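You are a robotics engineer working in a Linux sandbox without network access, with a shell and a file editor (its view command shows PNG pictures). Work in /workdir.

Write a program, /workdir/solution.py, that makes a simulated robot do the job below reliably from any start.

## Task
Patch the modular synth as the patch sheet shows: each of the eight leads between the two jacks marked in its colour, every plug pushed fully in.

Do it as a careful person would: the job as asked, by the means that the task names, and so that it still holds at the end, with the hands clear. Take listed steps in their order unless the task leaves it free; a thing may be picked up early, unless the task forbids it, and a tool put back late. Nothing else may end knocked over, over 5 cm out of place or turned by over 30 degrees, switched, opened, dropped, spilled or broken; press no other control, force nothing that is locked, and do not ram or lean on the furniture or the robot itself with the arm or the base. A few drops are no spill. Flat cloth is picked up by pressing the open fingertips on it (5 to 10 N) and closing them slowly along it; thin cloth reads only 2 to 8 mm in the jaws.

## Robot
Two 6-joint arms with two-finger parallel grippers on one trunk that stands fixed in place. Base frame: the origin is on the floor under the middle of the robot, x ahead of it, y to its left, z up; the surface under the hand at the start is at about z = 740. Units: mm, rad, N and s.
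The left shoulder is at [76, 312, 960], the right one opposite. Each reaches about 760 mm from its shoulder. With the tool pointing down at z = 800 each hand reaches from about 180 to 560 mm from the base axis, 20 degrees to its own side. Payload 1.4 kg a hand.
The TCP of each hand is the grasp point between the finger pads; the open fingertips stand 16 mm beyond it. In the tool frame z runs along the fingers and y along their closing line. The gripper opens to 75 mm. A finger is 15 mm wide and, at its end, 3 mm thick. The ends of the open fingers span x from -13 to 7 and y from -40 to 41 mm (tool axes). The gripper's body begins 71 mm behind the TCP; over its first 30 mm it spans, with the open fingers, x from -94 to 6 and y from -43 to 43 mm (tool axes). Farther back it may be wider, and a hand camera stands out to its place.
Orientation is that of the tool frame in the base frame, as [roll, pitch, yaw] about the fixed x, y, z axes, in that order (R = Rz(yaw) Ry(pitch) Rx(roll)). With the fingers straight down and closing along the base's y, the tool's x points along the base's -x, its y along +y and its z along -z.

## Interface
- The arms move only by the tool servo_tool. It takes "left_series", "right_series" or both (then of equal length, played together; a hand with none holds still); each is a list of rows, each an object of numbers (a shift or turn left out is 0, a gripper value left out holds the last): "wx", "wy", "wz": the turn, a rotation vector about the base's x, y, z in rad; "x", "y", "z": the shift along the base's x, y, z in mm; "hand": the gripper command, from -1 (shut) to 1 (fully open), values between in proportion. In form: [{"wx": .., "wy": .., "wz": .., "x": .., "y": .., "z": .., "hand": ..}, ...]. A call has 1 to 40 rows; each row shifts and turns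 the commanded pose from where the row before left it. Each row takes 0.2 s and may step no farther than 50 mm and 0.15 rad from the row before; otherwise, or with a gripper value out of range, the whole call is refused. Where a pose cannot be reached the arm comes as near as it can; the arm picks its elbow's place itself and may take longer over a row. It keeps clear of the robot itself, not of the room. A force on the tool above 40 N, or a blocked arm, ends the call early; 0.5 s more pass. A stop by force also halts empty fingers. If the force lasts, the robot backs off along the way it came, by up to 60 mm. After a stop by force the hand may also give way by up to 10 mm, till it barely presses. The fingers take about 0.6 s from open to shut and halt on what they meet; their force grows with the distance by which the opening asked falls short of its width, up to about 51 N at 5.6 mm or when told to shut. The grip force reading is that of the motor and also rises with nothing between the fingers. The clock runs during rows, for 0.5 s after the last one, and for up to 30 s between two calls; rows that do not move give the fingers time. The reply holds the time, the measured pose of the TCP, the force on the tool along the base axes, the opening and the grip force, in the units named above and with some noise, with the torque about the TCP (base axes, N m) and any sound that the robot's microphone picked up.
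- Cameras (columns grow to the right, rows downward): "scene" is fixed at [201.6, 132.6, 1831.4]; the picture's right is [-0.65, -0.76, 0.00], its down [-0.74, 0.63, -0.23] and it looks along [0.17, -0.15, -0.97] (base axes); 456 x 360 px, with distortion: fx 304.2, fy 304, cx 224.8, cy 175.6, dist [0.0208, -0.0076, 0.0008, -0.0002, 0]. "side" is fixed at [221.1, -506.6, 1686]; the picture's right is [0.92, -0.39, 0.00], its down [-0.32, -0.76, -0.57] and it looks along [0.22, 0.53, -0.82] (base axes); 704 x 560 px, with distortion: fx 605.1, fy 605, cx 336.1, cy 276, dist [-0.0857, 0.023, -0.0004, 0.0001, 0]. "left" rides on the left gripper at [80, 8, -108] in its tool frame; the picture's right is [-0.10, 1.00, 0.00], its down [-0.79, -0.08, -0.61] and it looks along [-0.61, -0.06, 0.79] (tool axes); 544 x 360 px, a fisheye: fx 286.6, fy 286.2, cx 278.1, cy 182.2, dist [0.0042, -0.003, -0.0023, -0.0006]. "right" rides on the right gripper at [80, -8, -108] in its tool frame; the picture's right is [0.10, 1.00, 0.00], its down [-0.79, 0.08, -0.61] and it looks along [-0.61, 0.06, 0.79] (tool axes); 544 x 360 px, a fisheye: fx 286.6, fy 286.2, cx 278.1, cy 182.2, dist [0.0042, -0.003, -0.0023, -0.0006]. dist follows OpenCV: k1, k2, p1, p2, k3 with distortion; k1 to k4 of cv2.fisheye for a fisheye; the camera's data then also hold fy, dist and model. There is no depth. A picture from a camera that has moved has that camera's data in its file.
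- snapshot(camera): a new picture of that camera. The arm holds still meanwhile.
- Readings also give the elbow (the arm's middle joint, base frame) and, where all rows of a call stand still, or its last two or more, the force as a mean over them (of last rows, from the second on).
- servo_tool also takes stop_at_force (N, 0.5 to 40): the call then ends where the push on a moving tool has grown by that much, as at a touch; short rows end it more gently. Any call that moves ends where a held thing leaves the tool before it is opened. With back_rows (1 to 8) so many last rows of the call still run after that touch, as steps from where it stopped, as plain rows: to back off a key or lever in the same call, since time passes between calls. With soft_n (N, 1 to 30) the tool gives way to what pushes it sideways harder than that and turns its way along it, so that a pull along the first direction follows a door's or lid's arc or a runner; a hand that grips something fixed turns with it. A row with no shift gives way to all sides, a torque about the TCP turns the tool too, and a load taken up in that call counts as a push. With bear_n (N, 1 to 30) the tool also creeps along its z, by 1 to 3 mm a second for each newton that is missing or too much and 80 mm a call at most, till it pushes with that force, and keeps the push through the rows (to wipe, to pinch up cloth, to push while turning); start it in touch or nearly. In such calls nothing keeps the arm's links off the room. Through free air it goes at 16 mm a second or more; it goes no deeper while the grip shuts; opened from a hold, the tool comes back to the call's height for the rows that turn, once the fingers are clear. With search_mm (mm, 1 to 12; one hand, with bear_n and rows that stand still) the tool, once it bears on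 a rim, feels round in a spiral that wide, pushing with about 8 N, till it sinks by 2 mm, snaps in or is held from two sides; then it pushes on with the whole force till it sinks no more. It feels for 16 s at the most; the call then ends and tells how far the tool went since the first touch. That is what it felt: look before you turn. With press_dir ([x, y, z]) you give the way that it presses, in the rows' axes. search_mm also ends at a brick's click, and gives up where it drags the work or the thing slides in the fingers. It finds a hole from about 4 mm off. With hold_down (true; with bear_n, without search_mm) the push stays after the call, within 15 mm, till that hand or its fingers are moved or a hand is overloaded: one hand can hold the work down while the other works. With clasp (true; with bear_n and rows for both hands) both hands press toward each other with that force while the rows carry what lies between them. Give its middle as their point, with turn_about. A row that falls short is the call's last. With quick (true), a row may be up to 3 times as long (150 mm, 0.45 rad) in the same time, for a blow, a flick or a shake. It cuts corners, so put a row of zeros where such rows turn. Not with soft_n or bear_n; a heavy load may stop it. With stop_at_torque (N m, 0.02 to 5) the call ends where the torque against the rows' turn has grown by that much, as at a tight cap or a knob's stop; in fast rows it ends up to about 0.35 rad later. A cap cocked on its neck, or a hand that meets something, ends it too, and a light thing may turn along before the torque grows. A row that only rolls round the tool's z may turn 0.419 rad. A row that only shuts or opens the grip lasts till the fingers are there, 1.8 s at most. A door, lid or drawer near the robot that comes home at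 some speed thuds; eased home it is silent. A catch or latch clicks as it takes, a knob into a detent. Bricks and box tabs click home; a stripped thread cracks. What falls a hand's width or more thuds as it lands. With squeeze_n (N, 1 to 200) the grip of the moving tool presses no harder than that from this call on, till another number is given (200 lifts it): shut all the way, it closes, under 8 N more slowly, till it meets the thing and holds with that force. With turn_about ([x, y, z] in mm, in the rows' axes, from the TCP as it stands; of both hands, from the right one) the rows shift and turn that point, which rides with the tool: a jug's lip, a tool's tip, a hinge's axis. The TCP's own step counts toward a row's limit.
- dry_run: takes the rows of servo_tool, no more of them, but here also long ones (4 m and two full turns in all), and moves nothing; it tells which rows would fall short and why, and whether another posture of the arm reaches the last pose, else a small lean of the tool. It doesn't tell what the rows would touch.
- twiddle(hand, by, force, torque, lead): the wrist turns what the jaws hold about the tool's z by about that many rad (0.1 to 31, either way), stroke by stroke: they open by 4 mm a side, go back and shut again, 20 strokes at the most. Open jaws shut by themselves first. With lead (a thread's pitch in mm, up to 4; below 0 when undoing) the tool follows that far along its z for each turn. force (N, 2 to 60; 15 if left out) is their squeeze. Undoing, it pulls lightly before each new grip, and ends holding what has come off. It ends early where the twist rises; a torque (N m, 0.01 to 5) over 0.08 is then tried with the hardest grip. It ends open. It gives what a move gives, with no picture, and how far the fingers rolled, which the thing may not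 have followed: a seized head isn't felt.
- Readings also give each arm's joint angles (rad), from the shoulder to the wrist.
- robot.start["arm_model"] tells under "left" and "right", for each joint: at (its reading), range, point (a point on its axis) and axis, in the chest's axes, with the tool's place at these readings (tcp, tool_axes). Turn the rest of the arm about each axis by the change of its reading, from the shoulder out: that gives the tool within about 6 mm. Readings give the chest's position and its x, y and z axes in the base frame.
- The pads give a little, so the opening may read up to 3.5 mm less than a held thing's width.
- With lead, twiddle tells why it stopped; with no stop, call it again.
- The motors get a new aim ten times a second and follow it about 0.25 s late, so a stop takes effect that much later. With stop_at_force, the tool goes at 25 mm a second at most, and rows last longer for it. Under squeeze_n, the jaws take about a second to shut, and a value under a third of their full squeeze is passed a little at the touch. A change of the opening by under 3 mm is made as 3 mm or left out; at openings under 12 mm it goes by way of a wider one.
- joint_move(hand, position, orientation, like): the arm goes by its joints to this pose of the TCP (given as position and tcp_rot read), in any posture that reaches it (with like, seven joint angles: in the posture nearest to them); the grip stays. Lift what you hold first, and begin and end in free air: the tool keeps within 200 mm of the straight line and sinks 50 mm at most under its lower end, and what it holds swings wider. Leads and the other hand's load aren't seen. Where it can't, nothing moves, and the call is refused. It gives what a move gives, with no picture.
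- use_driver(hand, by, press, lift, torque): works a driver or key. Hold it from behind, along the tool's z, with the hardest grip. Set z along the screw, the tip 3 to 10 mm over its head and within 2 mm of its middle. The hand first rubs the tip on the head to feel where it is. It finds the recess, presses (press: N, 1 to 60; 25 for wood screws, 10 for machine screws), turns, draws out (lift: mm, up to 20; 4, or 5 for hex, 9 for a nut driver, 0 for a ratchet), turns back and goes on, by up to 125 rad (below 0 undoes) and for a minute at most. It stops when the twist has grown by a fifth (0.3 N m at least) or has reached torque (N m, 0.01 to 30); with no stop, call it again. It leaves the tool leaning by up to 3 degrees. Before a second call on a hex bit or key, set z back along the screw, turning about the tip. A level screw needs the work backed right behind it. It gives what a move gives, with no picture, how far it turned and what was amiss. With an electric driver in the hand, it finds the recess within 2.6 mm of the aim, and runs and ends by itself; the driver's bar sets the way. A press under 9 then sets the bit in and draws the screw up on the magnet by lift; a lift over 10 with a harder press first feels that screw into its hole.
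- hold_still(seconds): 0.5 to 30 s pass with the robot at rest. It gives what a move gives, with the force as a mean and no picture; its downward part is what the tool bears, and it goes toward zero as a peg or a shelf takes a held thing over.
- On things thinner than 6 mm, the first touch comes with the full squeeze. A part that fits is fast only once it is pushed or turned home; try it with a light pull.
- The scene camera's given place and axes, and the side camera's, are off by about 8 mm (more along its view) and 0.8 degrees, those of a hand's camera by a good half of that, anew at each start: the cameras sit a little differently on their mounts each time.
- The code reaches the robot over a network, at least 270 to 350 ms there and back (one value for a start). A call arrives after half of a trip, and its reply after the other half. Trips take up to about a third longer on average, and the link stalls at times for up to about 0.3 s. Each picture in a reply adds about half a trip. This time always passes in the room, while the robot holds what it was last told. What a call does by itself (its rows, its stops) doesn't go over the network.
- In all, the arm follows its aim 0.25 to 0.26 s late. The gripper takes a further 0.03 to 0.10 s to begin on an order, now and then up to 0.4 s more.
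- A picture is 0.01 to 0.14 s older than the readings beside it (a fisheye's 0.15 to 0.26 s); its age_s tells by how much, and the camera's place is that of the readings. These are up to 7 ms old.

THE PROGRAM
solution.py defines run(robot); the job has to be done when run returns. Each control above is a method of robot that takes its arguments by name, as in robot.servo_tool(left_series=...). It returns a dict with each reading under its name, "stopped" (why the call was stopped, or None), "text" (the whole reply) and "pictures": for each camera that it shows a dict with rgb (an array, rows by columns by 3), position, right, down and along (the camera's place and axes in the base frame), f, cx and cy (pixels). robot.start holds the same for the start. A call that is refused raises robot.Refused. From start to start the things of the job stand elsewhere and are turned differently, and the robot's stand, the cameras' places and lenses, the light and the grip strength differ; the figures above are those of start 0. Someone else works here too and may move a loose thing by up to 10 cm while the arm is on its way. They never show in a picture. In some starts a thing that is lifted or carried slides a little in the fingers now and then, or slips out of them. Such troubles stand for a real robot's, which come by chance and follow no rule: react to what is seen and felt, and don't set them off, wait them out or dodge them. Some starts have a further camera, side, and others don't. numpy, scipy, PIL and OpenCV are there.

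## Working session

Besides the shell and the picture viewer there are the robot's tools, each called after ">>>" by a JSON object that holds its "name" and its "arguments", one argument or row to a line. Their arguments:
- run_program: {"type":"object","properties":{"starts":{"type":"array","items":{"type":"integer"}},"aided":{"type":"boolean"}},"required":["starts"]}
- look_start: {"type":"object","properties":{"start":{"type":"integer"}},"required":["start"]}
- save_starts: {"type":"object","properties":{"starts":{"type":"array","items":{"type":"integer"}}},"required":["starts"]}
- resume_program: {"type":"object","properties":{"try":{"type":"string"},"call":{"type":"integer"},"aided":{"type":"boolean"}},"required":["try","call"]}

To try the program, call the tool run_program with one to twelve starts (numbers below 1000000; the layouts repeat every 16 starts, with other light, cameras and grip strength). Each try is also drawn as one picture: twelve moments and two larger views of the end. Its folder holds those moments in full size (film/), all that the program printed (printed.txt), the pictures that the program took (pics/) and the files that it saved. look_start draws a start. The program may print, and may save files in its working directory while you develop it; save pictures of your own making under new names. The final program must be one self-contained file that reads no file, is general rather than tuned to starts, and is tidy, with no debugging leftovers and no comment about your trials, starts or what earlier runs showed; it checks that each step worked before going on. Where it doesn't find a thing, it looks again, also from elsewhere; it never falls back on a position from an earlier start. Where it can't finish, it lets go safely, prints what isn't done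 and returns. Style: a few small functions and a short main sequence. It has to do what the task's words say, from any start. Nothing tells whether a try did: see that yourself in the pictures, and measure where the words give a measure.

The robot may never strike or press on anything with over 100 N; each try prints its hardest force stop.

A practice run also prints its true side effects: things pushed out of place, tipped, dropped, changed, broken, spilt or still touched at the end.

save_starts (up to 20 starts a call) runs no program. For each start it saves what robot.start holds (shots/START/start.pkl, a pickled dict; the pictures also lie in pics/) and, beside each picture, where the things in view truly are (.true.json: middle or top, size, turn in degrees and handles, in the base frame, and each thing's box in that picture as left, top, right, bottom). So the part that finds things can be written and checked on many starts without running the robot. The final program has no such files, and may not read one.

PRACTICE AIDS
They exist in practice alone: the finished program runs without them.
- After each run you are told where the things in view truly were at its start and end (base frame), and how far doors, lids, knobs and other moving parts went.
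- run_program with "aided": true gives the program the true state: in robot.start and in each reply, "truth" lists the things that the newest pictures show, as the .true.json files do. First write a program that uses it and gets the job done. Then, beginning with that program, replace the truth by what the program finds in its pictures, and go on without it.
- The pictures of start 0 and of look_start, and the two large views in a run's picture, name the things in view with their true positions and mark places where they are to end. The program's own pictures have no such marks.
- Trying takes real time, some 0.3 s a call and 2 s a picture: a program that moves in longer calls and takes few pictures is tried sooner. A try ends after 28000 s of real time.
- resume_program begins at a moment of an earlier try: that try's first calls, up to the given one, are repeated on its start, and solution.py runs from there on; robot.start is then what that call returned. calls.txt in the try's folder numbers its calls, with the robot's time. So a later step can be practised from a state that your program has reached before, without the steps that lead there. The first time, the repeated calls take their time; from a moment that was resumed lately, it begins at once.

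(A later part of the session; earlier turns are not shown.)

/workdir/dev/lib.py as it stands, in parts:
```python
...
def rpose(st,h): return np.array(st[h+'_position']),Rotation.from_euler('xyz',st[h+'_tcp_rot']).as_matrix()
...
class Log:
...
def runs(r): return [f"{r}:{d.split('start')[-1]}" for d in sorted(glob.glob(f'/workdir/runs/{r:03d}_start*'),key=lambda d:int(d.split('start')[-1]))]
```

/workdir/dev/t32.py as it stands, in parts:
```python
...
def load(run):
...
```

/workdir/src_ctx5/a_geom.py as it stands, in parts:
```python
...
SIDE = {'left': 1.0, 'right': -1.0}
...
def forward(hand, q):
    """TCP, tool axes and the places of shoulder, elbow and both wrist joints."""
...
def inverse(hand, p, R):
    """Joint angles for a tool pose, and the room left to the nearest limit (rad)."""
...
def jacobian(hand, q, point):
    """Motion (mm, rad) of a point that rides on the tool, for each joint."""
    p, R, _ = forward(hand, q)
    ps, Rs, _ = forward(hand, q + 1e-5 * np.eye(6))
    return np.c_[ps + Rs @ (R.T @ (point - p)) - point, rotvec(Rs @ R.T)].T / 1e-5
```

```bash
cd /workdir && cat src/f_survey.py src/g_take.py
```

```text
# ---------------------------------------------------------------- getting to know the bench

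def calibrate_camera(bench, arm):
    """Fits the camera's mount from pictures of the open fingers over the table."""
    pictures = [arm.robot.start['pictures'][arm.hand]]
    for y in (330, 250, 170):
        travel(bench, arm, arm.solve(np.array([380, SIDE[arm.hand] * y, 930]), leaning(0, 0.14)), opening=75)
        pictures.append(arm.robot.snapshot(camera=arm.hand)['pictures'][arm.hand])
        mount = fit_mount(arm.hand, pictures)
        if mount:
            arm.mount = mount
            return


def sight_synth(bench, arm):
    """A view with the whole panel in it, and the panel's frame as that view has it."""
    s = SIDE[arm.hand]
    for x, y, lean in ((470, 100, 0.38), (450, 0, 0.45), (450, 200, 0.38), (420, 100, 0.2)):
        travel(bench, arm, arm.solve(np.array([x, s * y, 930]), leaning(-0.35 * s, lean)), opening=0)
        view = arm.picture()
        frame = locate_panel(view, np.arange(410, 700, 7.0), PANEL)
        if frame and view.met > 170:
            return view, frame
    raise Setback('the synth was not found')


def panel_white(view, frame):
    X, tone = panel_regions()
    uv = view.project(frame[0] + X[(tone > 0) & (np.abs(X[:, 1] + MODULE / 2) > MODULE / 2)] @ frame[1].T)
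    return np.median(chroma(sample(view.rgb, uv[sample(view.clear, uv) > 0.99])), 0)


def find_synth(bench):
    """Places the synth where the positions that the arms read agree best with their views of it."""
    sights = []
    for arm in bench.arms.values():
        calibrate_camera(bench, arm)
        outer = arm.picture()
        inner, frame = sight_synth(bench, arm)
        arm.white = panel_white(inner, frame)
        for view in (outer, inner):
            if register(view, frame, 8, 0.02):
                view.t, view.R = (view.t - frame[0]) @ frame[1], frame[1].T @ view.R
                sights.append((arm, view))
    local = np.array([arm.tool_of(view)[0] for arm, view in sights]) @ [1, 1j, 0]
    read = np.array([forward(arm.hand, view.joints)[0] for arm, view in sights]) @ [1, 1j, 0]
    yaw = np.angle(np.vdot(local - local.mean(), read - read.mean()))
    centre = read.mean() - np.exp(1j * yaw) * local.mean()
    bench.synth = np.array([centre.real, centre.imag, PANEL]), about(2, yaw)
    for arm, view in sights:
        view.t, view.R = bench.place(view.t), bench.synth[1] @ view.R
        arm.trust(view)


def check_synth(bench):
    """Notices if the synth has been moved."""
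    arm = bench.arms['left' if bench.synth[0][1] > 0 else 'right']
    travel(bench, arm, viewpoint(bench, arm, around(bench.synth[0], 60, 160), np.array([-170, 0, 200])), opening=0)
    view = arm.picture()
    frame = locate_panel(view, np.arange(410, 700, 7.0), PANEL)
    say('check synth', view.met, frame and frame[0] - bench.synth[0])
    if frame and (norm(frame[0] - bench.synth[0]) > 15 or norm(rotvec(frame[1] @ bench.synth[1].T)) > 0.07):
        bench.synth = np.r_[frame[0][:2], PANEL], about(2, rotvec(frame[1])[2])


def read_patch(bench):
    """Reads the sheet from one place after another until two readings agree."""
    readings = []
    for aside, distance in ((60, 300), (0, 270), (120, 330), (-40, 300), (60, 380), (150, 270)) * 2:
        for arm in list(bench.arms.values())[::-1 if bench.synth[0][1] < 0 else 1]:
            middle = bench.sheet[0] if bench.sheet else bench.synth[0] + [250, 0, 115]
            offset = np.array([-distance, aside * SIDE[arm.hand], 85])
            travel(bench, arm, viewpoint(bench, arm, around(middle - 15 * UP, 0, 190, 45), offset), opening=0)
            view = arm.picture()
            frame = locate_panel(view, np.arange(660, 960, 10.0), 907, SHEET_SLOPE, SHEET_SCALE)
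            patch = frame and read_sheet(view, frame)
            say('sheet', view.met, bool(patch))
            if patch:
                bench.sheet = frame
                if patch in readings:
                    bench.patch = patch
                    return
                readings.append(patch)
                break
    raise Setback('the patch sheet could not be read')


# ---------------------------------------------------------------- finding a lead

def free_space(bench):
    return lambda X: (X[:, 0] > 290) & (X[:, 0] < 800) & (np.abs(X[:, 1]) < 650) & (bench.room(X) > 0)


def look_at(bench, point, span, offset):
    arm = bench.arms['left' if point[1] + offset[1] > 0 else 'right']
    travel(bench, arm, viewpoint(bench, arm, around(point, span, span), offset), opening=0, still=1)
    return bench.look(arm)


def survey_leads(bench):
    """Notes roughly where each loose lead lies, and the part of the table that they show to be there."""
    best = {}
    for s in (1, -1):
        for x, y in ((400, 110), (400, 300), (540, 290), (660, 290)):
            view = look_at(bench, np.array([x, bench.synth[0][1] + s * y, TABLE]), 100, np.array([-130, 0, 290]))
            for colour in [colour for colour in COLOURS if len(bench.open_jacks(colour)) == 2]:
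                plugs = find_plugs([(view, colour_map(bench, view, colour))], free_space(bench))
                if sum(plug.score - 0.45 for plug in plugs) > best.get(colour, 0):
                    best[colour] = sum(plug.score - 0.45 for plug in plugs)
                    bench.seen[colour] = np.mean([plug.middle for plug in plugs], axis=0)
    if bench.table is None:
        known = np.array([*bench.seen.values(), bench.before_synth(-150, 90), bench.before_synth(150, 90)])
        bench.table = known.min(0), known.max(0)
    say('survey', {c: (bench.seen[c][:2].round().tolist(), round(float(v), 2)) for c, v in best.items()})


def lying_plugs(bench, colour, place):
    view = look_at(bench, place, 70, np.array([-90, 0, 245]))
    return find_plugs([(view, colour_map(bench, view, colour))], free_space(bench))


def measured_plugs(bench, colour, place):
    """The plugs near a place, however they are tilted, from the best pair of views that both show the panel."""
    sights, found = [], []
    for offset in ((-120, 110, 190), (-120, -110, 190), (-10, 140, 200), (-10, -140, 200)):
        view = look_at(bench, place + 15 * UP, 60, np.array(offset) + RNG.normal(0, 12, 3))
        if view.met:
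            sight = view, colour_map(bench, view, colour)
            found += [find_plugs([sight, other], free_space(bench)) for other in sights if norm(other[0].t - view.t) > 90]
            sights.append(sight)
        found = sorted(filter(None, found), key=lambda plugs: -plugs[0].score)
        say('met', view.met, [round(float(plugs[0].score), 2) for plugs in found])
        if found and found[0][0].score > 0.68:
            break
    return found[0] if found else []


def searches(bench, colour, flat):
    """The ways and places in which to look for a lead's loose plugs, one after the other."""
    fixed = [jack for jack in bench.patch[colour] if jack in bench.plugged]
    if fixed:
        yield measured_plugs, bench.seen[colour]
        for aside, distance in ((110, 40), (-110, 40), (0, -65)):
            yield measured_plugs, bench.before_synth(jack_place(fixed[0])[1] + aside, distance)
        return
    if colour in bench.seen:
        for method in (lying_plugs, measured_plugs)[::1 if flat else -1]:
            yield method, bench.seen.get(colour)
    survey_leads(bench)
    if colour in bench.seen:
        yield lying_plugs, bench.seen[colour]


def find_lead(bench, colour, flat):
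    for method, place in searches(bench, colour, flat):
        plugs = method(bench, colour, place)[:len(bench.open_jacks(colour))]
        say('found', colour, [(q.middle.round(), round(np.degrees(np.arctan2(q.axis[1], q.axis[0]))), round(np.degrees(np.arcsin(-q.axis[2]))), round(q.score, 2).item()) for q in plugs], truth(colour))
        if plugs:
            bench.seen[colour] = plugs[0].middle
            return [plug for plug in plugs if plug.score > plugs[0].score - 0.2]
    raise Setback('the lead was not found')


# ---------------------------------------------------------------- taking a plug

GRIP_POINT = np.array([-2, 0, 11.7])
TIP_REACH = 26.5
NARROW, WIDE = 16.0, 44.0
Grasp = namedtuple('Grasp', 'cost p R way opening')


def is_lying(plug):
    return plug.axis[2] > -0.25


def best_hold(bench, arm, plug, holds):
    """The best pose for the fingers around a plug, or None.

    Each hold has its own cost, the slant of the fingers to the plug, their twist, distance from the tip and opening."""
    index, roll = grid(np.arange(len(holds)), np.radians(np.arange(-180, 180, 5)))
    cost, slant, twist, reach, opening = np.array(holds, float)[index].T
    slant, axis = np.radians(slant)[:, None], about(2, np.radians(twist)) @ plug.axis
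    level = unit(np.cross(axis, UP) + [1e-6, 0, 0])
    way = np.cos(roll)[:, None] * np.cross(axis, level) + np.sin(roll)[:, None] * level
    x, z = np.sin(slant) * axis - np.cos(slant) * way, np.cos(slant) * axis + np.sin(slant) * way
    R, way = np.stack([x, np.cross(z, x), z], -1), np.sign(slant) * way
    sunk = max(0, TABLE + 4.5 - plug.middle[2])
    p = plug.middle + sunk * UP + (MIDDLE - reach)[:, None] * axis - R @ GRIP_POINT
    before = p - 40 * way + 10 * UP
    margin = np.minimum(inverse(arm.hand, p, R)[1], inverse(arm.hand, before, R)[1])
    gap, dig = np.full(len(p), -np.inf), np.zeros(len(p))
    for width in np.unique(opening):
        i = np.flatnonzero((opening == width) & (margin > 0.05) & (way[:, 2] < 0.2))
        dig[i] = TABLE - carried(p[i], R[i], hand_points(width)[:8])[..., 2].min(1)
        i = i[dig[i] < 3]
        gap[i] = np.minimum(bench.clearance(arm, p[i], R[i], width, 5)[2], bench.clearance(arm, before[i], R[i], WIDE)[2])
    cost += np.maximum(dig, 0) + np.maximum(14 - gap, 0) / 4 + 4 * np.maximum(0.25 - margin, 0) + 0.7 * (1 + way[:, 2])
    i = np.argmin(cost + 1e3 * (gap < 4))
    return Grasp(cost[i], p[i] - sunk * UP, R[i], way[i], opening[i]) if gap[i] >= 4 else None


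def plan_grasp(bench, arm, plug, loose=False):
    """The best way to take a plug, or None. A loose grasp serves for moving the lead, not for plugging."""
    if loose:
        holds = [(abs(abs(slant) - 85) / 30 + 2 * (slant < 0) + abs(twist) / 8 + (MIDDLE - reach) / 3,
                  slant, twist, reach, 22 + abs(twist) / 3)
                 for slant in (55, 72, 90, 110, 130, -55, -72, -90, -110, -130) for twist in (0, -22, 22, -40, 40)
                 for reach in (MIDDLE, 20)]
    elif is_lying(plug):
        holds = [(slant / 12 - 4, slant, 0, TIP_REACH, NARROW) for slant in (48, 51, 54, 57, 60)]
    else:
        holds = [(abs(slant - 45) / 9 + (TIP_REACH - reach) / 3 + (opening == NARROW), slant, 0, reach, opening)
                 for slant in (41, 45, 49, 53, 57) for reach in (TIP_REACH, 23.5) for opening in (NARROW, 28)]
    return best_hold(bench, arm, plug, holds)


def look_closer(bench, arm, colour, plug, shift):
    view = bench.look(arm, 0)
    found = refine_plug([(view, colour_map(bench, view, colour))], plug.middle, plug.axis, shift, 0.03 * shift)
    say('closer', found.middle - plug.middle, np.degrees(np.arccos(min(1, found.axis @ plug.axis))), found.score)
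    if found.score < 0.45:
        raise Setback('the plug is no longer there')
    return laid_flat(found, view)._replace(middle=found.middle) if plug.axis[2] == 0 else found


def descend(arm, goal, R, way, beyond):
    """Goes along the way in short steps, to so far beyond the goal or until the hand touches something."""
    start = arm.read('force') @ way
    for _ in range(9):
        left = (goal - arm.pose()[0]) @ way
        arm.move(goal + (3.5 - left) * way, R)
        now = (goal - arm.pose()[0]) @ way
        say('down', now, (arm.pose()[0] - goal) @ R[:, 1], arm.read('force'))
        if now < 1.5 - beyond or left - now < 1.5 or start - arm.read('force') @ way > 12:
            return


def approach(bench, arm, colour, plug, loose):
    """Brings the open fingers close to a plug; gives the plug as last seen and the grasp for it."""
    grasp = plan_grasp(bench, arm, plug, loose)
    travel(bench, arm, arm.solve(grasp.p - 55 * grasp.way + 10 * UP, grasp.R), opening=0, still=1)
    say('met', bench.look(arm).met)
    arm.move(grasp.p - 38 * grasp.way + 5 * UP, grasp.R, opening=WIDE, step=10, still=2)
    near = look_closer(bench, arm, colour, plug, 5.0)
    again = plan_grasp(bench, arm, near, loose)
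    if again and norm(rotvec(again.R @ grasp.R.T)) < 0.5:
        plug, grasp = near, again
    elif near.axis @ plug.axis < 0.98:
        raise Setback('the plug lies otherwise than it seemed')
    arm.move(grasp.p + near.middle - plug.middle - 18 * grasp.way, grasp.R, step=10, opening=32, still=1)
    near = look_closer(bench, arm, colour, near, 1.5)
    return near, grasp._replace(p=grasp.p + near.middle - plug.middle)


def take(bench, arm, colour, plug, loose=False):
    """Grips a plug and notes how it sits in the fingers."""
    plug, grasp = approach(bench, arm, colour, plug, loose)
    lying = plug.middle[2] < TABLE + 10
    arm.move(grasp.p - (9 if lying else 6) * grasp.way, grasp.R, opening=grasp.opening, step=5, still=1)
    descend(arm, grasp.p, grasp.R, grasp.way, 12 if lying else 3.5)
    bench.look(arm, 0)
    p, R = arm.pose()
    short = (grasp.p - p) @ grasp.way
    arm.axis = about(1, 0 if lying else 0.07) @ unit((plug.axis @ R) * [1, 0, 1])
    arm.tip = ((plug.middle - lying * (short - 3) * grasp.way - p) @ R) * [1, 0, 1] + MIDDLE * arm.axis
    arm.doubt = 0.07 if lying else 0.11
    arm.grip(0)
    say('opening', arm.read('opening'), 'tip', arm.tip, 'slant', np.degrees(arm.slant()), 'cost', grasp.cost, 'way', grasp.way, 'short', short, grasp.opening)
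    if not arm.holds_plug():
        raise Setback('the plug was missed')
    arm.shift(25 * UP - 15 * grasp.way, step=12)
    if short > 3.5 and not lying and not loose:
        raise Setback('the grip is too shallow')


def let_go(arm):
    arm.grip(30)
    arm.shift(-30 * arm.pose()[1][:, 2], step=12)
    arm.follow([raised(arm, arm.joints(), 860)], step=20)


# ---------------------------------------------------------------- carrying a lead

HANGING = 1130.0


def carry(arm, goals, step=25.0):
    arm.follow(goals, step=step)
    if not arm.holds_plug():
        raise Setback('the plug did not stay in the fingers')


def hanging_over(arm, point, height):
    """Joint angles from which the loose end of a held lead hangs above a point, or as near as can be."""
    lean, back = grid(np.radians([45, 35, 25, 55, 15]), np.arange(0, 200, 10))
    azimuth = arm.radial(point)
    p = np.r_[point[:2], height] - np.outer(np.sign(arm.axis[0]) * 50 + back, heading(azimuth))
    q, margin = inverse(arm.hand, p, leaning(azimuth, lean))
    return q[np.argmin(back + 30 * np.abs(lean - lean[0]) + 1e4 * (margin < 0.05))]


def swing_over(bench, arm, colour, landing):
    """Lifts a whole lead clear of the others, and lowers its free end onto a point."""
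    start = bench.seen[colour]
    corner = np.array([min(start[0], landing[0]), start[1], TABLE])
    carry(arm, [raised(arm, arm.joints(), 900), hanging_over(arm, start, HANGING)])
    bench.seen[colour] = landing
    carry(arm, [hanging_over(arm, corner, HANGING), hanging_over(arm, landing, HANGING), hanging_over(arm, landing, 900)])


def tilted(azimuth, slope):
    return np.cos(slope) * heading(azimuth) - np.sin(slope) * UP


def resting(point, azimuth, slope):
    """A plug over a point of the table, its tip touching the table."""
    return Plug(point + (4.5 + 19 * np.sin(slope)) * UP, tilted(azimuth, slope), 1)


def handy_places(bench, colour):
    """Ways for a loose lead's plug to lie so that an arm can take it and plug it in, each with its cost."""
    others = [place for other, place in bench.seen.items() if other != colour and len(bench.open_jacks(other)) == 2]
    low, high = bench.table
    for taker, costs in reachable_jacks(bench, colour).items():
        for x, y, side in zip(*grid(low[0] + np.array([10, 40]), np.arange(low[1], high[1], 45), [1, -1])):
            point = np.array([x, y, TABLE])
            azimuth = taker.radial(point) + 1.55 * side
            grasps = [plan_grasp(bench, taker, resting(point, azimuth + error, 0)) for error in (0, -0.3, 0.3)]
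            if grasps[0]:
                cost = sum(grasp.cost if grasp else 8 for grasp in grasps) / 2 + min(costs.values())
                cost += 2 * np.cos(azimuth) + sum(3 for place in others if norm(place - point) < 70)
                yield from ((cost + 4 * slope, resting(point, azimuth, slope)) for slope in (0, 0.4, 0.8))


def tethered_places(bench, jack):
    """Ways for a plug to stand before the synth while the lead's other end is in that jack, each with its cost."""
    for aside, swing, slope in zip(*grid([0, -35, 35, -70, 70], [0, -0.7, 0.7, -1.4, 1.4], [0.75, 0.4, 1.05])):
        point = bench.before_synth(jack_place(jack)[1] + aside, 55)
        azimuth = np.arctan2(*(point - bench.jack(jack))[1::-1]) + swing
        yield abs(aside) / 50 + 3 * abs(swing) + 5 * abs(slope - 0.75), resting(point, azimuth, slope)


def lay_down(bench, arm, colour):
    """Sets the held plug on the table where it is easy to take."""
    fixed = [jack for jack in bench.patch[colour] if jack in bench.plugged]
    hold = [(0, np.degrees(arm.slant()), 0, (arm.tip - GRIP_POINT) @ arm.axis, 30)]
    choices = [(cost + 0.4 * grasp.cost + RNG.random(), plug, grasp)
               for cost, plug in (tethered_places(bench, fixed[0]) if fixed else handy_places(bench, colour))
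               for grasp in [best_hold(bench, arm, plug, hold)] if grasp]
    if not choices:
        raise Setback('there is no place to lay the plug')
    _, plug, grasp = min(choices, key=lambda choice: choice[0])
    say('lay', plug.middle, np.degrees(np.arctan2(plug.axis[1], plug.axis[0])), np.degrees(np.arcsin(-plug.axis[2])), _)
    if not fixed:
        y = np.clip(plug.middle[1] - 210 * np.sign(plug.axis[1]), bench.table[0][1], bench.table[1][1])
        swing_over(bench, arm, colour, np.array([bench.table[0][0] + 40, y, TABLE]))
    bench.seen[colour] = plug.middle
    above = arm.solve(grasp.p - 40 * grasp.way + 10 * UP, grasp.R)
    carry(arm, [raised(arm, arm.joints(), 840), raised(arm, above, 820), above], 20)
    arm.move(grasp.p + 14 * UP, grasp.R, step=8, still=1)
    descend(arm, grasp.p, grasp.R, -UP, 10 if is_lying(plug) else 2)
    let_go(arm)
```

```bash
cd /workdir && cat src/h_plug_in.py src/y_main.py; cat dev/mk.sh dev/hook.py dev/x0.py dev/x1.py
```

```text
# ---------------------------------------------------------------- plugging in

LEAN = np.radians(54)
PECKS = (((0.5, 0), (2, 0), (-1, 0)), ((0.5, 0), (0.5, 1.2), (0.5, -1.2), (2.2, 0), (-1.2, 0)))


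def plan_insertion(bench, arm, jack, tip, slant):
    """The cost and the tool axes of the best way to hold a plug over a jack, or None."""
    hole = bench.jack(jack)
    square = np.arctan2(bench.synth[1][1, 0], bench.synth[1][0, 0])
    azimuth, tilt = grid(square + np.radians(np.arange(-65, 66, 5)), np.radians([6, 4, 2, 0, -2, -4]))
    R = leaning(azimuth, slant - tilt)
    _, margin, gap = bench.clearance(arm, hole - 11 * UP - R @ tip, R, 9)
    margin = np.minimum(margin, inverse(arm.hand, hole + 30 * UP - R @ tip, R)[1])
    cost = (np.abs(azimuth - square) + 1.5 * np.abs(azimuth - arm.radial(hole)) + 200 * tilt ** 2
            + 12 * np.maximum(slant - tilt - LEAN, 0) + np.maximum(2.5 - gap, 0) / 2 + 6 * np.maximum(0.25 - margin, 0))
    cost[(margin < 0.04) | (gap < -4)] = np.inf
    return (cost.min(), R[cost.argmin()]) if np.isfinite(cost.min()) else None


def tip_at(slant, reach):
    return GRIP_POINT + reach * np.array([np.sin(slant), 0, np.cos(slant)])


def reachable_jacks(bench, colour):
    """For each arm that reaches an open jack of a lead, the cost of each such jack; the back row comes first."""
    reachable = {}
    for arm in bench.arms.values():
        for jack in bench.open_jacks(colour):
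            plan = plan_insertion(bench, arm, jack, tip_at(0.92, TIP_REACH), 0.92)
            if plan:
                reachable.setdefault(arm, {})[jack] = plan[0] - 2 * jack[0]
    return reachable


def holding_axes(bench, arm, jack):
    plan = plan_insertion(bench, arm, jack, arm.tip, arm.slant())
    if not plan or plan[1][2, 2] > -0.48:
        raise Setback('the plug cannot be brought to the jack as it is held')
    R = plan[1]
    say('plan', jack, arm.hand, 'az', np.degrees(np.arctan2(R[1, 2], R[0, 2])), 'lean', np.degrees(np.arccos(-R[2, 2])), 'cost', plan[0])
    return R


def watch_lowering(bench, arm, hole, R, swing, rise):
    """Lowers the held plug toward a jack; gives the views of its own camera and those from the side."""
    other = bench.arms[OTHER[arm.hand]]
    way = [arm.solve(hole + height * UP + aside * R[:, 1] - R @ arm.tip, R) for height, aside in ((48, 6), (32, -6), (16, 0))]
    balls, radii = arm.outline(np.array([arm.joints(), way[0], way[-1]]))
    offset = -220 * tilted(np.arctan2(R[1, 2], R[0, 2]) + swing * SIDE[arm.hand], rise)
    goal = viewpoint(bench, other, around(hole + 28 * UP, 12, 12, 22), offset, (balls.reshape(-1, 3), np.tile(radii, 3)))
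    other.follow([raised(other, other.joints(), 900), raised(other, goal, 900), goal], opening=0, still=2)
    own, side = [], [bench.look(other)]
    for goal in way:
        carry(arm, [goal] * 2, 15)
        own.append(bench.look(arm))
        side.append(bench.look(other, 2 if side[-1].met else 7))
    park(other)
    return own, side


def measure_grip(bench, arm, jack, R, round_):
    """Finds with both cameras how the plug sits in the fingers; tells whether they showed it clearly."""
    hole = bench.jack(jack)
    carry(arm, [arm.solve(hole + 70 * UP - 40 * unit(R[:, 2] * [1, 1, 0]) - R @ arm.tip, R)], 20)
    own, side = watch_lowering(bench, arm, hole, R, *((1.3, 0.42), (1.05, 0.6), (1.5, 0.65))[round_])
    tip, contrast = held_tip(own, arm.mount, arm.tip, arm.axis)
    say('held', (tip - arm.tip) @ arm.axis, tip[1], contrast, [v.met for v in own], [v.met for v in side], norm(side[-1].t - hole))
    if contrast < 0.12 or not own[-1].met or not side[-1].met:
        return False
    rec('grip', tip0=arm.tip, axis0=arm.axis, tip=tip, hole=hole, colour=arm.colour, hand=arm.hand)
    tip1 = tip
    tip, axis, clarity = held_plug(side, [arm.tool_of(view) for view in own], tip, arm.axis, unit(tip - arm.mount[0]), arm.doubt)
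    say('side', (tip - tip1) @ unit(tip - arm.mount[0]), np.degrees(np.arctan2(axis[0], axis[2]) - arm.slant()), clarity, 'tilt', np.degrees(np.arccos(-(R @ axis)[2])), truth(arm.colour))
    if clarity > 0.18:
        arm.tip, arm.axis = tip, axis
    return clarity > 0.18


def hover(bench, arm, aim, R):
    """Brings the held tip to just above a point."""
    for height in (5, 2.5, 2, 2):
        arm.move(aim + height * UP - R @ arm.tip, R, step=6, still=1)
        if not bench.look(arm, 2).met and not bench.look(arm).met:
            raise Setback('the panel is not to be seen')
        miss = arm.tip_place() - aim
        say('hover', miss)
        if height < 5 and norm(miss[:2]) < 0.9 and 0.5 < miss[2] < 3.5:
            return


def press(bench, arm, hole, most, deepest=np.inf):
    """Pushes the held plug down, harder each time, till it snaps in or that force or depth is reached."""
    most = min(most, 4300 / abs(jacobian(arm.hand, arm.joints(), hole)[2, 3]))
    depths, felt = [hole[2] - arm.tip_place()[2]] * 2, np.zeros(3)
    while not arm.snapped and depths[-1] < deepest and max(felt[2], -0.65 * arm.force[2]) < (most if depths[-1] > 2.6 else 9):
        spin = 0.08 * (-1) ** len(depths) * (depths[-1] > 2.6) * SPIN
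        arm.nudge(-max(depths[-1] - depths[-2], 0) * UP, 0.3 * felt * [1, 1, 0] - 4.5 * UP, spin)
        seen = not arm.snapped and bench.look(arm, 2).met
        depths.append(hole[2] - arm.tip_place()[2] if seen else depths[-1])
        felt = arm.read('force') * (1 if depths[-1] > 2.6 else UP)
        say('push', seen, arm.tip_place() - hole, 'cmd', arm.force, 'felt', arm.read('force'), [t for t in truth(arm.colour) if norm(t[0] - hole) < 30])
    arm.relax()
    return depths[-1]


def find_hole(bench, arm, hole, R, pecks):
    """Sets the tip on the jack and pushes; where it doesn't sink in, tries a little to one side. Gives the depth."""
    for ahead, aside in pecks:
        aim = hole + ahead * unit(R[:, 2] * [1, 1, 0]) + aside * R[:, 1]
        hover(bench, arm, aim, R)
        arm.nudge((aim - arm.tip_place()) * [0.7, 0.7, 1])
        depth = press(bench, arm, hole, 14, 6.5)
        if depth > 5.2 or arm.snapped:
            return depth
        arm.shift((depth + 5) * UP, step=4)
        if depth > 3:
            break
    return 0


def set_in_jack(bench, arm, jack):
    """Puts the pin of the held plug so far into a jack that the plug stands there by itself; gives the depth."""
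    arm.snapped, pecks = False, list(PECKS)
    carry(arm, [raised(arm, arm.joints(), 850)], 20)
    for round_ in range(3):
        if pecks and measure_grip(bench, arm, jack, holding_axes(bench, arm, jack), round_):
            depth = find_hole(bench, arm, bench.jack(jack), holding_axes(bench, arm, jack), pecks.pop(0))
            if depth or arm.snapped:
                return depth
        arm.shift(25 * UP, step=10)
    raise Setback('the hole was not found')


def upright_hold(bench, arm, jack):
    """The most upright hold on a plug in a jack, where the wrist is strongest: cost, tool axes and slant."""
    for slant in np.radians([20, 26, 32, 38, 44, 50]):
        plan = plan_insertion(bench, arm, jack, tip_at(slant, TIP_REACH + 1.5) + [3, 0, -2], slant)
        if plan:
            return plan[0] + 10 * slant, plan[1], slant
    return np.inf, None, None


def regrip(bench, arm, goal, R):
    p, now = arm.pose()
    way = turn(np.outer([0.25, 0.5, 0.75, 1], rotvec(R @ now.T))) @ now
    arm.follow([arm.solve(*pose) for pose in zip(np.linspace(p, goal + 3 * UP, 5)[1:], way)], step=8, still=1)
    for _ in range(4):
        bench.look(arm)
        say('regrip', arm.pose()[0] - goal)
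        if norm(arm.pose()[0] - goal) < 2:
            break
        arm.move(goal, R, step=4, still=1)
    arm.grip(0)


def press_home(bench, arm, jack, depth):
    """With the open fingers beside a plug that is partly in: takes it anew and presses till it snaps."""
    hole = bench.jack(jack)
    _, R, slant = upright_hold(bench, arm, jack)
    if R is None:
        raise Setback('the plug cannot be pressed from here')
    say('upright', np.degrees(slant))
    arm.axis, arm.tip = about(1, slant) @ UP, tip_at(slant, TIP_REACH + 1.5) + [3, 0, -2]
    for most in (26, 30, 32):
        arm.grip(20)
        regrip(bench, arm, hole - min(depth, 9) * UP - R @ arm.tip, R)
        if arm.read('opening') < 6.5:
            break
        depth = press(bench, arm, hole, most)
        if arm.snapped:
            return
    if arm.read('opening') < 10:
        bench.plugged.discard(jack)
    raise Setback('the plug did not snap in')


def seat(bench, arm, jack, depth):
    """Presses a plug home that stands in its jack, and draws the hand back."""
    if not arm.snapped:
        arm.grip(20)
        press_home(bench, arm, jack, depth)
    bench.seated.add(jack)
    arm.grip(NARROW)
    arm.shift(-45 * arm.pose()[1][:, 2], step=12)


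def return_to(bench, jack):
    """Brings open fingers back to a plug that stands in its jack; gives the arm."""
    arm = min(bench.arms.values(), key=lambda arm: upright_hold(bench, arm, jack)[0])
    _, R, slant = upright_hold(bench, arm, jack)
    if R is None:
        raise Setback('the jack is out of reach')
    arm.snapped, goal = False, bench.jack(jack) - R @ tip_at(slant, TIP_REACH)
    travel(bench, arm, arm.solve(goal - 60 * R[:, 2], R), opening=20, still=1)
    bench.look(arm)
    arm.move(goal - 25 * R[:, 2], R, step=8, still=1)
    bench.look(arm)
    return arm


# ---------------------------------------------------------------- the job

def best_grasp(bench, plugs, arms, loose):
    """The best choice of arm and plug, given a cost for each arm; None if there is none."""
    choices = [(grasp.cost + cost - 8 * plug.score + RNG.random(), arm, plug) for arm, cost in arms.items()
               for plug in plugs for grasp in [plan_grasp(bench, arm, plug, loose)] if grasp]
    return min(choices, key=lambda choice: choice[0])[1:] if choices else None


def move_lead(bench, colour, plugs):
    """Lays a plug that no arm can take for plugging where one can."""
    choice = best_grasp(bench, plugs, dict.fromkeys(bench.arms.values(), 0), True)
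    if not choice:
        raise Setback('no plug can be reached')
    say('relocate', colour, choice[0].hand)
    take(bench, choice[0], colour, choice[1], loose=True)
    lay_down(bench, choice[0], colour)


def plug_one_end(bench, colour, flat):
    plugs = find_lead(bench, colour, flat)
    jacks = reachable_jacks(bench, colour)
    choice = best_grasp(bench, plugs, {arm: min(costs.values()) for arm, costs in jacks.items()}, False)
    if not choice:
        return move_lead(bench, colour, plugs)
    arm, plug = choice
    arm.colour = colour
    jack = min(jacks[arm], key=jacks[arm].get)
    say('take', colour, arm.hand, jack)
    take(bench, arm, colour, plug)
    if len(bench.open_jacks(colour)) == 2:
        swing_over(bench, arm, colour, bench.before_synth(jack_place(jack)[1], 75))
    depth = set_in_jack(bench, arm, jack)
    bench.plugged.add(jack)
    seat(bench, arm, jack, depth)
    say('DONE', colour, jack, arm.snapped)


def tried(step, *args):
    """Runs a step and tells whether it went through."""
    try:
        step(*args)
    except Setback as setback:
        say('SETBACK', step.__name__, [a for a in args if isinstance(a, str)], setback)
        return False
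    return True


def free_hand(bench, arm, colour):
    """Lays down what a hand still holds, and draws it back."""
    if arm.holds_plug() and not any(norm(arm.tip_place() - bench.jack(jack)) < 20 for jack in bench.plugged):
        tried(lambda: arm.shift(30 * UP, step=6))
        if arm.holds_plug() and tried(lay_down, bench, arm, colour):
            return
    if arm.holds_plug() or arm.pose()[0][2] < 850:
        tried(let_go, arm)


def next_step(bench, colour, flat):
    for jack in bench.patch[colour]:
        if jack in bench.plugged - bench.seated:
            return seat(bench, return_to(bench, jack), jack, 7)
    plug_one_end(bench, colour, flat)


def patch_lead(bench, colour):
    setbacks = 0
    for _ in range(STEPS):
        if bench.seated.issuperset(bench.patch[colour]) or Proxy.n > CALLS:
            return
        if not tried(next_step, bench, colour, setbacks % 2 == 0):
            setbacks += 1
            for arm in bench.arms.values():
                free_hand(bench, arm, colour)
            if setbacks % 2 == 0:
                tried(check_synth, bench)


def run(robot):
    bench = Bench(robot)
    if all(any(tried(step, bench) for _ in range(2)) for step in (find_synth, read_patch, survey_leads)):
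        for colour in ROUNDS * [c for c in sorted(COLOURS, key=lambda colour: bench.patch[colour][1][1]) if c in ONLY]:
            patch_lead(bench, colour)
    for arm in bench.arms.values():
        tried(park, arm)
    missing = [colour for colour in COLOURS if not bench.seated.issuperset(bench.patch.get(colour, [None]))]
    print('Not patched: ' + ', '.join(missing) if missing else 'All leads are patched.')
#!/bin/bash
# mk.sh [experiment.py] : builds solution.py with the development hooks
cd /workdir; cat src/[a-z]_*.py $1 dev/hook.py > solution.py; python -m pyflakes solution.py 2>/dev/null | head; python -c "import ast;ast.parse(open('solution.py').read())"

# ================================================================ development hooks
import pickle, time, sys
np.set_printoptions(precision=2, suppress=True, linewidth=200)
LOG = open('log.pk', 'wb'); T0 = time.time()
def rec(kind, **kw):
    pickle.dump((kind, Proxy.n, kw), LOG); LOG.flush()
def pack(r):
    r = {k: v for k, v in r.items() if k not in ('arm_model',)}
    if 'pictures' in r:
        r['pictures'] = {c: dict(p, rgb=cv2.imencode('.png', p['rgb'])[1]) for c, p in r['pictures'].items() if c in SIDE}
    return r
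class Proxy:
    n = 0; t = 0; truth = None
    def __init__(s, robot):
        s.robot, s.start, s.Refused = robot, robot.start, robot.Refused; rec('start', r=pack(robot.start))
    def __getattr__(s, name):
        def f(**kw):
            r = getattr(s.robot, name)(**kw); Proxy.n += 1; Proxy.t = r.get('time', Proxy.t)
            if name == 'snapshot': Proxy.truth = r.get('truth')
            rec('call', name=name, kw=kw, r=pack(r))
            if r.get('stopped') and 'as was asked' not in r['stopped']: say('STOP', r['stopped'][:150])
            if r.get('heard'): say('heard', r['heard'])
            return r
        return f
TXT = open('notes.txt', 'w')
def say(*a):
    print(f'[{Proxy.n} {Proxy.t:.0f}s]', *[round(float(x), 2) if isinstance(x, (float, np.floating)) else x for x in a], file=TXT, flush=True)
def truth(c): return [(t['centre'], t.get('tilt')) for t in Proxy.truth or [] if t['name'].startswith(c) and 'plug' in t['name']]
def state(b):
    return dict(synth=b.synth, sheet=b.sheet, patch=b.patch, plugged=set(b.plugged), table=b.table, seen=dict(b.seen), arms={h: dict(offset=a.offset, mount=a.mount, white=a.white) for h, a in b.arms.items()})
_look = Bench.look
def look(self, arm, *a, **k):
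    o = arm.offset.copy(); v = _look(self, arm, *a, **k)
    p, R, _ = forward(arm.hand, v.joints + o); p1, R1 = arm.tool_of(v)
    rec('look', hand=arm.hand, t=v.t, R=v.R, met=v.met, opening=float(arm.read('opening')), moved=p1 - p, state=state(self), caller=sys._getframe(1).f_code.co_name)
    return v
Bench.look = look
_run = run
def run(robot):
    try: _run(Proxy(robot))
    except Exception:
        import traceback; say(traceback.format_exc()[-900:]); print("EXC")
    finally: say('end', 'real', time.time() - T0)
ONLY = COLOURS; STEPS = 8; ROUNDS = 2; CALLS = 1900; SPIN = 1
ONLY = ('red', 'blue'); STEPS = 6; ROUNDS = 1; CALLS = 450; SPIN = 1
```

```bash
cd /workdir && cat dev/lib.py; cat dev/t50.py; cat dev/t46.py; cat dev/t47.py; cat dev/t48.py; cat dev/s.sh dev/seg.sh; ls; ls runs* 2>/dev/null | tail -30; nproc
```

```text
import glob,pickle,sys
for f in sorted(glob.glob('/workdir/src/[a-y]_*.py')): exec(compile(open(f).read(),f,'exec'))
np.set_printoptions(precision=2,suppress=True,linewidth=200)
from mont import mont,snaps,rundir
def start(s): return pickle.load(open(f'/workdir/shots/{s}/start.pkl','rb'))
def given(p):
    u,_,v=np.linalg.svd(np.array([p['right'],p['down'],p['along']],float).T); return np.array(p['position'],float),u@v
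def rpose(st,h): return np.array(st[h+'_position']),Rotation.from_euler('xyz',st[h+'_tcp_rot']).as_matrix()
def draw(im,uv,s,col=(255,0,0),r=1):
    for u in np.asarray(uv).reshape(-1,2):
        if np.abs(u).max()<5000: cv2.circle(im,tuple(((u+.5)*s*16-8).astype(int)),int(r*16),col,-1,cv2.LINE_AA,4)
    return im
def big(rgb,s): return cv2.resize(np.clip(rgb,0,255).astype(np.uint8),None,fx=s,fy=s,interpolation=cv2.INTER_CUBIC)
class Log:
    def __init__(s,r):
        s.dir=rundir(r); s.calls={}; s.looks={}; s.recs=[]
        with open(s.dir+'/log.pk','rb') as f:
            while True:
                try: k,n,kw=pickle.load(f)
                except Exception: break
                if k=='start': s.start=kw['r']
                elif k=='call': s.calls[n]=kw
                elif k=='look': s.looks[n]=kw
                else: s.recs.append((k,n,kw))
        s.snaps=[n for n,c in s.calls.items() if c['name']=='snapshot']
    def pic(s,n):
        c=s.calls[n]; p=c['r']['pictures'][c['kw']['camera']]; return dict(p,rgb=cv2.imdecode(p['rgb'],1))
    def view(s,n):
        l=s.looks[n]; a=l['state']['arms'][l['hand']]; v=View(s.pic(n),*a['mount']); v.clear=gripper_mask(v,l['opening']); v.white=a['white']; v.t,v.R,v.met=l['t'],l['R'],l['met']; v.synth=l['state']['synth']; v.mount=a['mount']; return v
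    def img(s,n,flip=True):
        im=s.pic(n)['rgb']; im=(im[::-1,::-1] if flip else im).copy(); return cv2.putText(im,s.dir.split('_')[-1][5:]+':'+str(n)+s.calls[n]['kw']['camera'][0],(3,14),0,.5,(255,255,0),1,cv2.LINE_AA)
    def truth(s,n,c): return [(t['centre'],t.get('tilt')) for t in s.calls[n]['r'].get('truth') or [] if t['name'].startswith(c) and 'plug' in t['name']]
def runs(r): return [f"{r}:{d.split('start')[-1]}" for d in sorted(glob.glob(f'/workdir/runs/{r:03d}_start*'),key=lambda d:int(d.split('start')[-1]))]
from lib import *
def data(r):
    L=Log(r); D={'left':[],'right':[]}
    for n,l in sorted(L.looks.items()):
        h=l['hand']; rr=L.calls[n]['r']
        if not l['met']: continue
        q=inverse(h,*rpose(rr,h))[0]; D[h].append((n,l['caller'],l['met'],q,l['state']['arms'][h]['offset'],rr[h+'_force']))
    return D
A={r:data(r) for r in runs(22)+runs(21)}
pickle.dump(A,open('/tmp/off.pk','wb'))
import matplotlib; matplotlib.use('Agg'); import matplotlib.pyplot as P
def tau(h,q):
    p,R,_=forward(h,q); c=p+R@[-30,0,-110.]
    return -jacobian(h,q,c)[2]
f,ax=P.subplots(4,6,figsize=(18,10))
for i,(r,h) in enumerate((('22:4','left'),('22:5','left'),('21:1','right'),('21:0','left'))):
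    D=[d for d in A[r][h] if d[1] not in('press',)]
    T=np.array([tau(h,d[3]+d[4]) for d in D]); O=np.degrees([d[4] for d in D])
    for j in range(6): ax[i,j].scatter(T[:,j] if j else [d[3][0] for d in D],O[:,j],c=[d[2] for d in D],s=8); ax[i,j].set_title(f'{r}{h} {j}')
P.tight_layout(); P.savefig('/workdir/v/b.png',dpi=85)
from lib import *
import time
def say(*a): pass
class Rob:
    def __init__(s,st): s.start=st
def bench_of(L,n):
    n=min(L.looks,key=lambda m:abs(m-n)); st=L.looks[n]['state']; s0=dict(L.start); s0['pictures']={c:dict(p,rgb=cv2.imdecode(p['rgb'],1)) for c,p in s0['pictures'].items()}
    b=Bench(Rob(s0)); b.synth,b.sheet,b.patch,b.plugged,b.seen=st['synth'],st['sheet'],st['patch'],set(st['plugged']),dict(st['seen'])
    b.table=st.get('table')
    if b.table is None:
        s1=L.looks[min(L.looks,key=lambda m:abs(m-36))]['state']['seen']; k=np.array([*s1.values(), b.before_synth(-150, 90), b.before_synth(150, 90)]); b.table=k.min(0),k.max(0)
    for h,a in b.arms.items(): a.mount=st['arms'][h]['mount']
    return b
def show(b,arm,T,off,name,beside=None):
    t=time.time()
    try: q=viewpoint(b,arm,T,np.array(off,float),beside)
    except Setback: print(name,'FAIL'); return
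    p,R,_=forward(arm.hand,q); eye=arm.eye(arm.robot.start['pictures'][arm.hand],0)
    marks = b.place(np.stack(grid([-55, -28, 20], np.arange(-150, 151, 30), [0]), 1))
    f=lambda X:(sample(eye.clear,eye.project((X-p)@R))>.9).mean()
    _,m,g=b.clearance(arm,p,R,10)
    print(name,arm.hand[0],'cam',(p+R@arm.mount[0]-T.mean(0)).round(),'want',np.round(off),'lean %.0f az %.0f seen %.2f panel %.2f m %.2f gap %.0f z %.0f t %.1f'%(np.degrees(np.arcsin(-R[2,0])),np.degrees(np.arctan2(-R[0,1],R[1,1])),f(T),f(marks),m,g,p[2],time.time()-t))
if __name__=='__main__':
  for r in ('21:1','21:2'):
    L=Log(r); b=bench_of(L,900); print(b.synth[0],b.table)
    for h,a in b.arms.items():
        show(b,a,around(b.sheet[0]-15*UP,0,190,45),[-300,60*SIDE[h],85],'sheet')
    for x,y in ((400, 110), (400, 300), (540, 290), (660, 290)):
        P=np.array([x,b.synth[0][1]+y,TABLE]); show(b,b.arms['left' if P[1]>0 else 'right'],around(P,100,100),[-130,0,290],'survey')
    for y in (100,-120):
      P=b.before_synth(y,55)
      for off in ((-120, 110, 190), (-120, -110, 190), (-10, 140, 200)):
        show(b,b.arms['left' if P[1]+off[1]>0 else 'right'],around(P+15*UP,60,60),off,'stereo')
    for jack,h in (((0,0),'left'),((1,4),'right'),((0,5),'left'),((1,11),'right')):
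        arm=b.arms[h]; other=b.arms[OTHER[h]]; tip=tip_at(.92,26.5); R=plan_insertion(b,arm,jack,tip,.92)[1]; hole=b.jack(jack)
        balls,radii=arm.outline(np.array([arm.solve(hole+d-R@tip,R) for d in (70*UP-40*unit(R[:,2]*[1,1,0]),48*UP,16*UP)]))
        for swing,rise in ((1.3,.42),(1.05,.6)):
            show(b,other,around(hole+28*UP,12,12,22),-220*tilted(np.arctan2(R[1, 2], R[0, 2]) + swing * SIDE[h], rise),f'obs{jack}',(balls.reshape(-1,3),np.tile(radii,3)))
from t46 import *
import re
def desc(b,arm,plug,g):
    if not g: return '-'
    a=plug.axis@g.R; return 'c%.1f sl%.0f op%.0f re%.0f'%(g.cost,np.degrees(np.arctan2(a[0],a[2])),g.opening,(plug.middle+24*plug.axis-g.p-g.R@GRIP_POINT)@plug.axis)
for r in runs(21):
    L=Log(r); s=r.split(':')[1]
    for l in open(L.dir+'/notes.txt'):
        m=re.match(r'\[(\d+) \d+s\] found (\w+) (.*)',l)
        if not m: continue
        n=int(m.group(1)); c=m.group(2)
        if (s,n) not in [('0',105),('0',360),('1',400),('2',422),('1',421),('3',680),('1',1276),('1',107),('1',694),('3',527),('0',958),('3',805),('2',684),('0',36)]: continue
        b=bench_of(L,n)
        f=re.findall(r'\(array\(\[(.*?)\]\), (-?\d+), (-?\d+), ([\d.]+)\)',m.group(3))
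        p,h,sl,sc=f[0]; plug=Plug(np.array(p.split(','),float),tilted(np.radians(int(h)),np.radians(int(sl))),1)
        t=time.time(); print(s,n,c,b.local(plug.middle).round(),h,sl,[(h[0],desc(b,a,plug,plan_grasp(b,a,plug)),desc(b,a,plug,plan_grasp(b,a,plug,True))) for h,a in b.arms.items()],{a.hand[0]:list(j) for a,j in reachable_jacks(b,c).items()},'%.1f'%(time.time()-t))
        if not any(plan_grasp(b,a,plug) for a in reachable_jacks(b,c)):
            ch=best_grasp(b,[plug],dict.fromkeys(b.arms.values(),0),True)
            if not ch: continue
            arm=ch[0]; g=plan_grasp(b,arm,plug,True); a=unit((plug.axis@g.R)*[1,0,1]); t=time.time()
            fixed=[j for j in b.patch[c] if j in b.plugged]; hold=[(0,np.degrees(np.arctan2(a[0],a[2])),0,24,30)]
            ch=sorted([(cost+.4*g.cost,pl) for cost,pl in (tethered_places(b,fixed[0]) if fixed else handy_places(b,c)) for g in [best_hold(b,arm,pl,hold)] if g],key=lambda x:x[0])
            print('   lay',arm.hand,len(ch),[(round(float(k),1),pl.middle.round().tolist(),round(np.degrees(np.arctan2(pl.axis[1],pl.axis[0])))) for k,pl in ch[:3]],b.synth[0][:2].round(),'%.1f'%(time.time()-t))
import sys,re,glob,numpy as np
run=int(sys.argv[1])
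for d in sorted(glob.glob(f'/workdir/runs/{run:03d}_start*'),key=lambda d:int(d.split('start')[-1])):
    s=d.split('start')[-1]; cur=''
    if len(sys.argv)>2 and s not in sys.argv[2:]: continue
    for l in open(d+'/notes.txt'):
        m=re.match(r'\[(\d+) \d+s\] (\w+) ?(.*)',l)
        if not m: continue
        n,k,r=m.groups()
        if k in('take','relocate'): D=[]; head=f'{s}:{n} {k[0]} '+r.split()[0][:3]+' '+r.split()[1][0]
        if k=='down': D.append((float(r.split()[0]),np.array(re.search(r'\[(.*?)\]',r).group(1).split(),float)))
        if k=='opening':
            way=np.array(re.search(r'way \[(.*?)\]',r).group(1).split(),float)
            if cur: print(cur)
            cur=head+' op '+r.split()[0]+' sl%.0f'%float(re.search(r'slant (\S+)',r).group(1))+' wz%.1f '%way[2]+' '.join('%.1f/%.0f'%(a,-f@way) for a,f in D)
        if k=='side' and cur: print(cur,'S',*r.split()[:3]); cur=''
    if cur: print(cur)
#!/bin/bash
# s.sh run start : main events only
/workdir/dev/n.sh $1 $2 | grep -E "take |DONE|SETBACK|STOP|relocate|end real|Error|File|heard [^s]" | sed -E 's/^\[([0-9]+) [0-9]+s\]/\1/; s/SETBACK/!!/; s/DONE [a-z]+ \(.*\) /ok /; s/take //; s/\(([01]), ([0-9]+)\)/\1.\2/; s/ True//' | cut -c1-110 | tr '\n' ';' ; echo
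#!/bin/bash
# seg.sh run start from to [grep]
/workdir/dev/n.sh $1 $2 | awk -v a=$3 -v b=$4 '{n=substr($1,2)+0; if(n>=a&&n<=b) print}' | sed -E 's/^\[([0-9]+) [0-9]+s\]/\1/; s/(\.[0-9])[0-9]/\1/g' | grep -E "${5:-.}" | cut -c1-170
dev
pics
runs
shots
solution.py
src
src_ctx4
src_ctx5
start0
v
015_start5
015_start6
015_start7
015_start8
016_start1
016_start4
017_start0
017_start1
017_start2
017_start3
017_start4
017_start5
017_start6
017_start8
018_start0
018_start2
018_start3
018_start6
019_start0
020_start0
021_start0
021_start1
021_start2
021_start3
022_start1
022_start2
022_start4
022_start5
022_start6
022_start7
2
```

```bash
cd /workdir/dev && cat > t50.py <<'E'
from lib import *
def data(r):
    L=Log(r); D={'left':[],'right':[]}; last=L.start; prevq={}; dirn={'left':np.zeros(6),'right':np.zeros(6)}
    for n,c in sorted(L.calls.items()):
        if c['name']!='snapshot':
            last=c['r']
            for h in SIDE:
                q=inverse(h,*rpose(last,h))[0]
                if h in prevq: dirn[h]=np.where(np.abs(q-prevq[h])>0.002,q-prevq[h],dirn[h])
                prevq[h]=q
        elif n in L.looks:
            l=L.looks[n]; h=l['hand']
            if not l['met']: continue
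            D[h].append((n,l['caller'],l['met'],prevq[h],l['state']['arms'][h]['offset'],last[h+'_force'],dirn[h].copy(),last[h+'_joint angles'],l['opening']))
    return D
A={r:data(r) for r in runs(22)+runs(21)}
pickle.dump(A,open('/tmp/off.pk','wb'))
E
cat > t51.py <<'E'
from lib import *
A=pickle.load(open('/tmp/off.pk','rb'))
import matplotlib; matplotlib.use('Agg'); import matplotlib.pyplot as P
def tau(h,q):
    p,R,_=forward(h,q); c=p+R@[-30,0,-110.]
    return -jacobian(h,q,c)[2]
f,ax=P.subplots(4,6,figsize=(18,10))
for i,(r,h) in enumerate((('22:4','left'),('22:5','left'),('21:1','right'),('21:0','left'))):
    D=[d for d in A[r][h] if d[1] not in('press',)]
    T=np.array([tau(h,d[3]+d[4]) for d in D]); O=np.degrees([d[4] for d in D])
    for j in range(6): ax[i,j].scatter(T[:,j] if j else [d[3][0] for d in D],O[:,j],c=[np.sign(d[6][j]) for d in D],s=8,cmap='coolwarm'); ax[i,j].set_title(f'{r}{h} {j}')
P.tight_layout(); P.savefig('/workdir/v/b.png',dpi=85)
E
time python t50.py && python t51.py
```

```text
real	0m1.904s
user	0m1.710s
sys	0m0.375s
Traceback (most recent call last):
  File "/workdir/dev/t51.py", line 3, in <module>
    import matplotlib; matplotlib.use('Agg'); import matplotlib.pyplot as P
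    ^^^^^^^^^^^^^^^^^
ModuleNotFoundError: No module named 'matplotlib'
```

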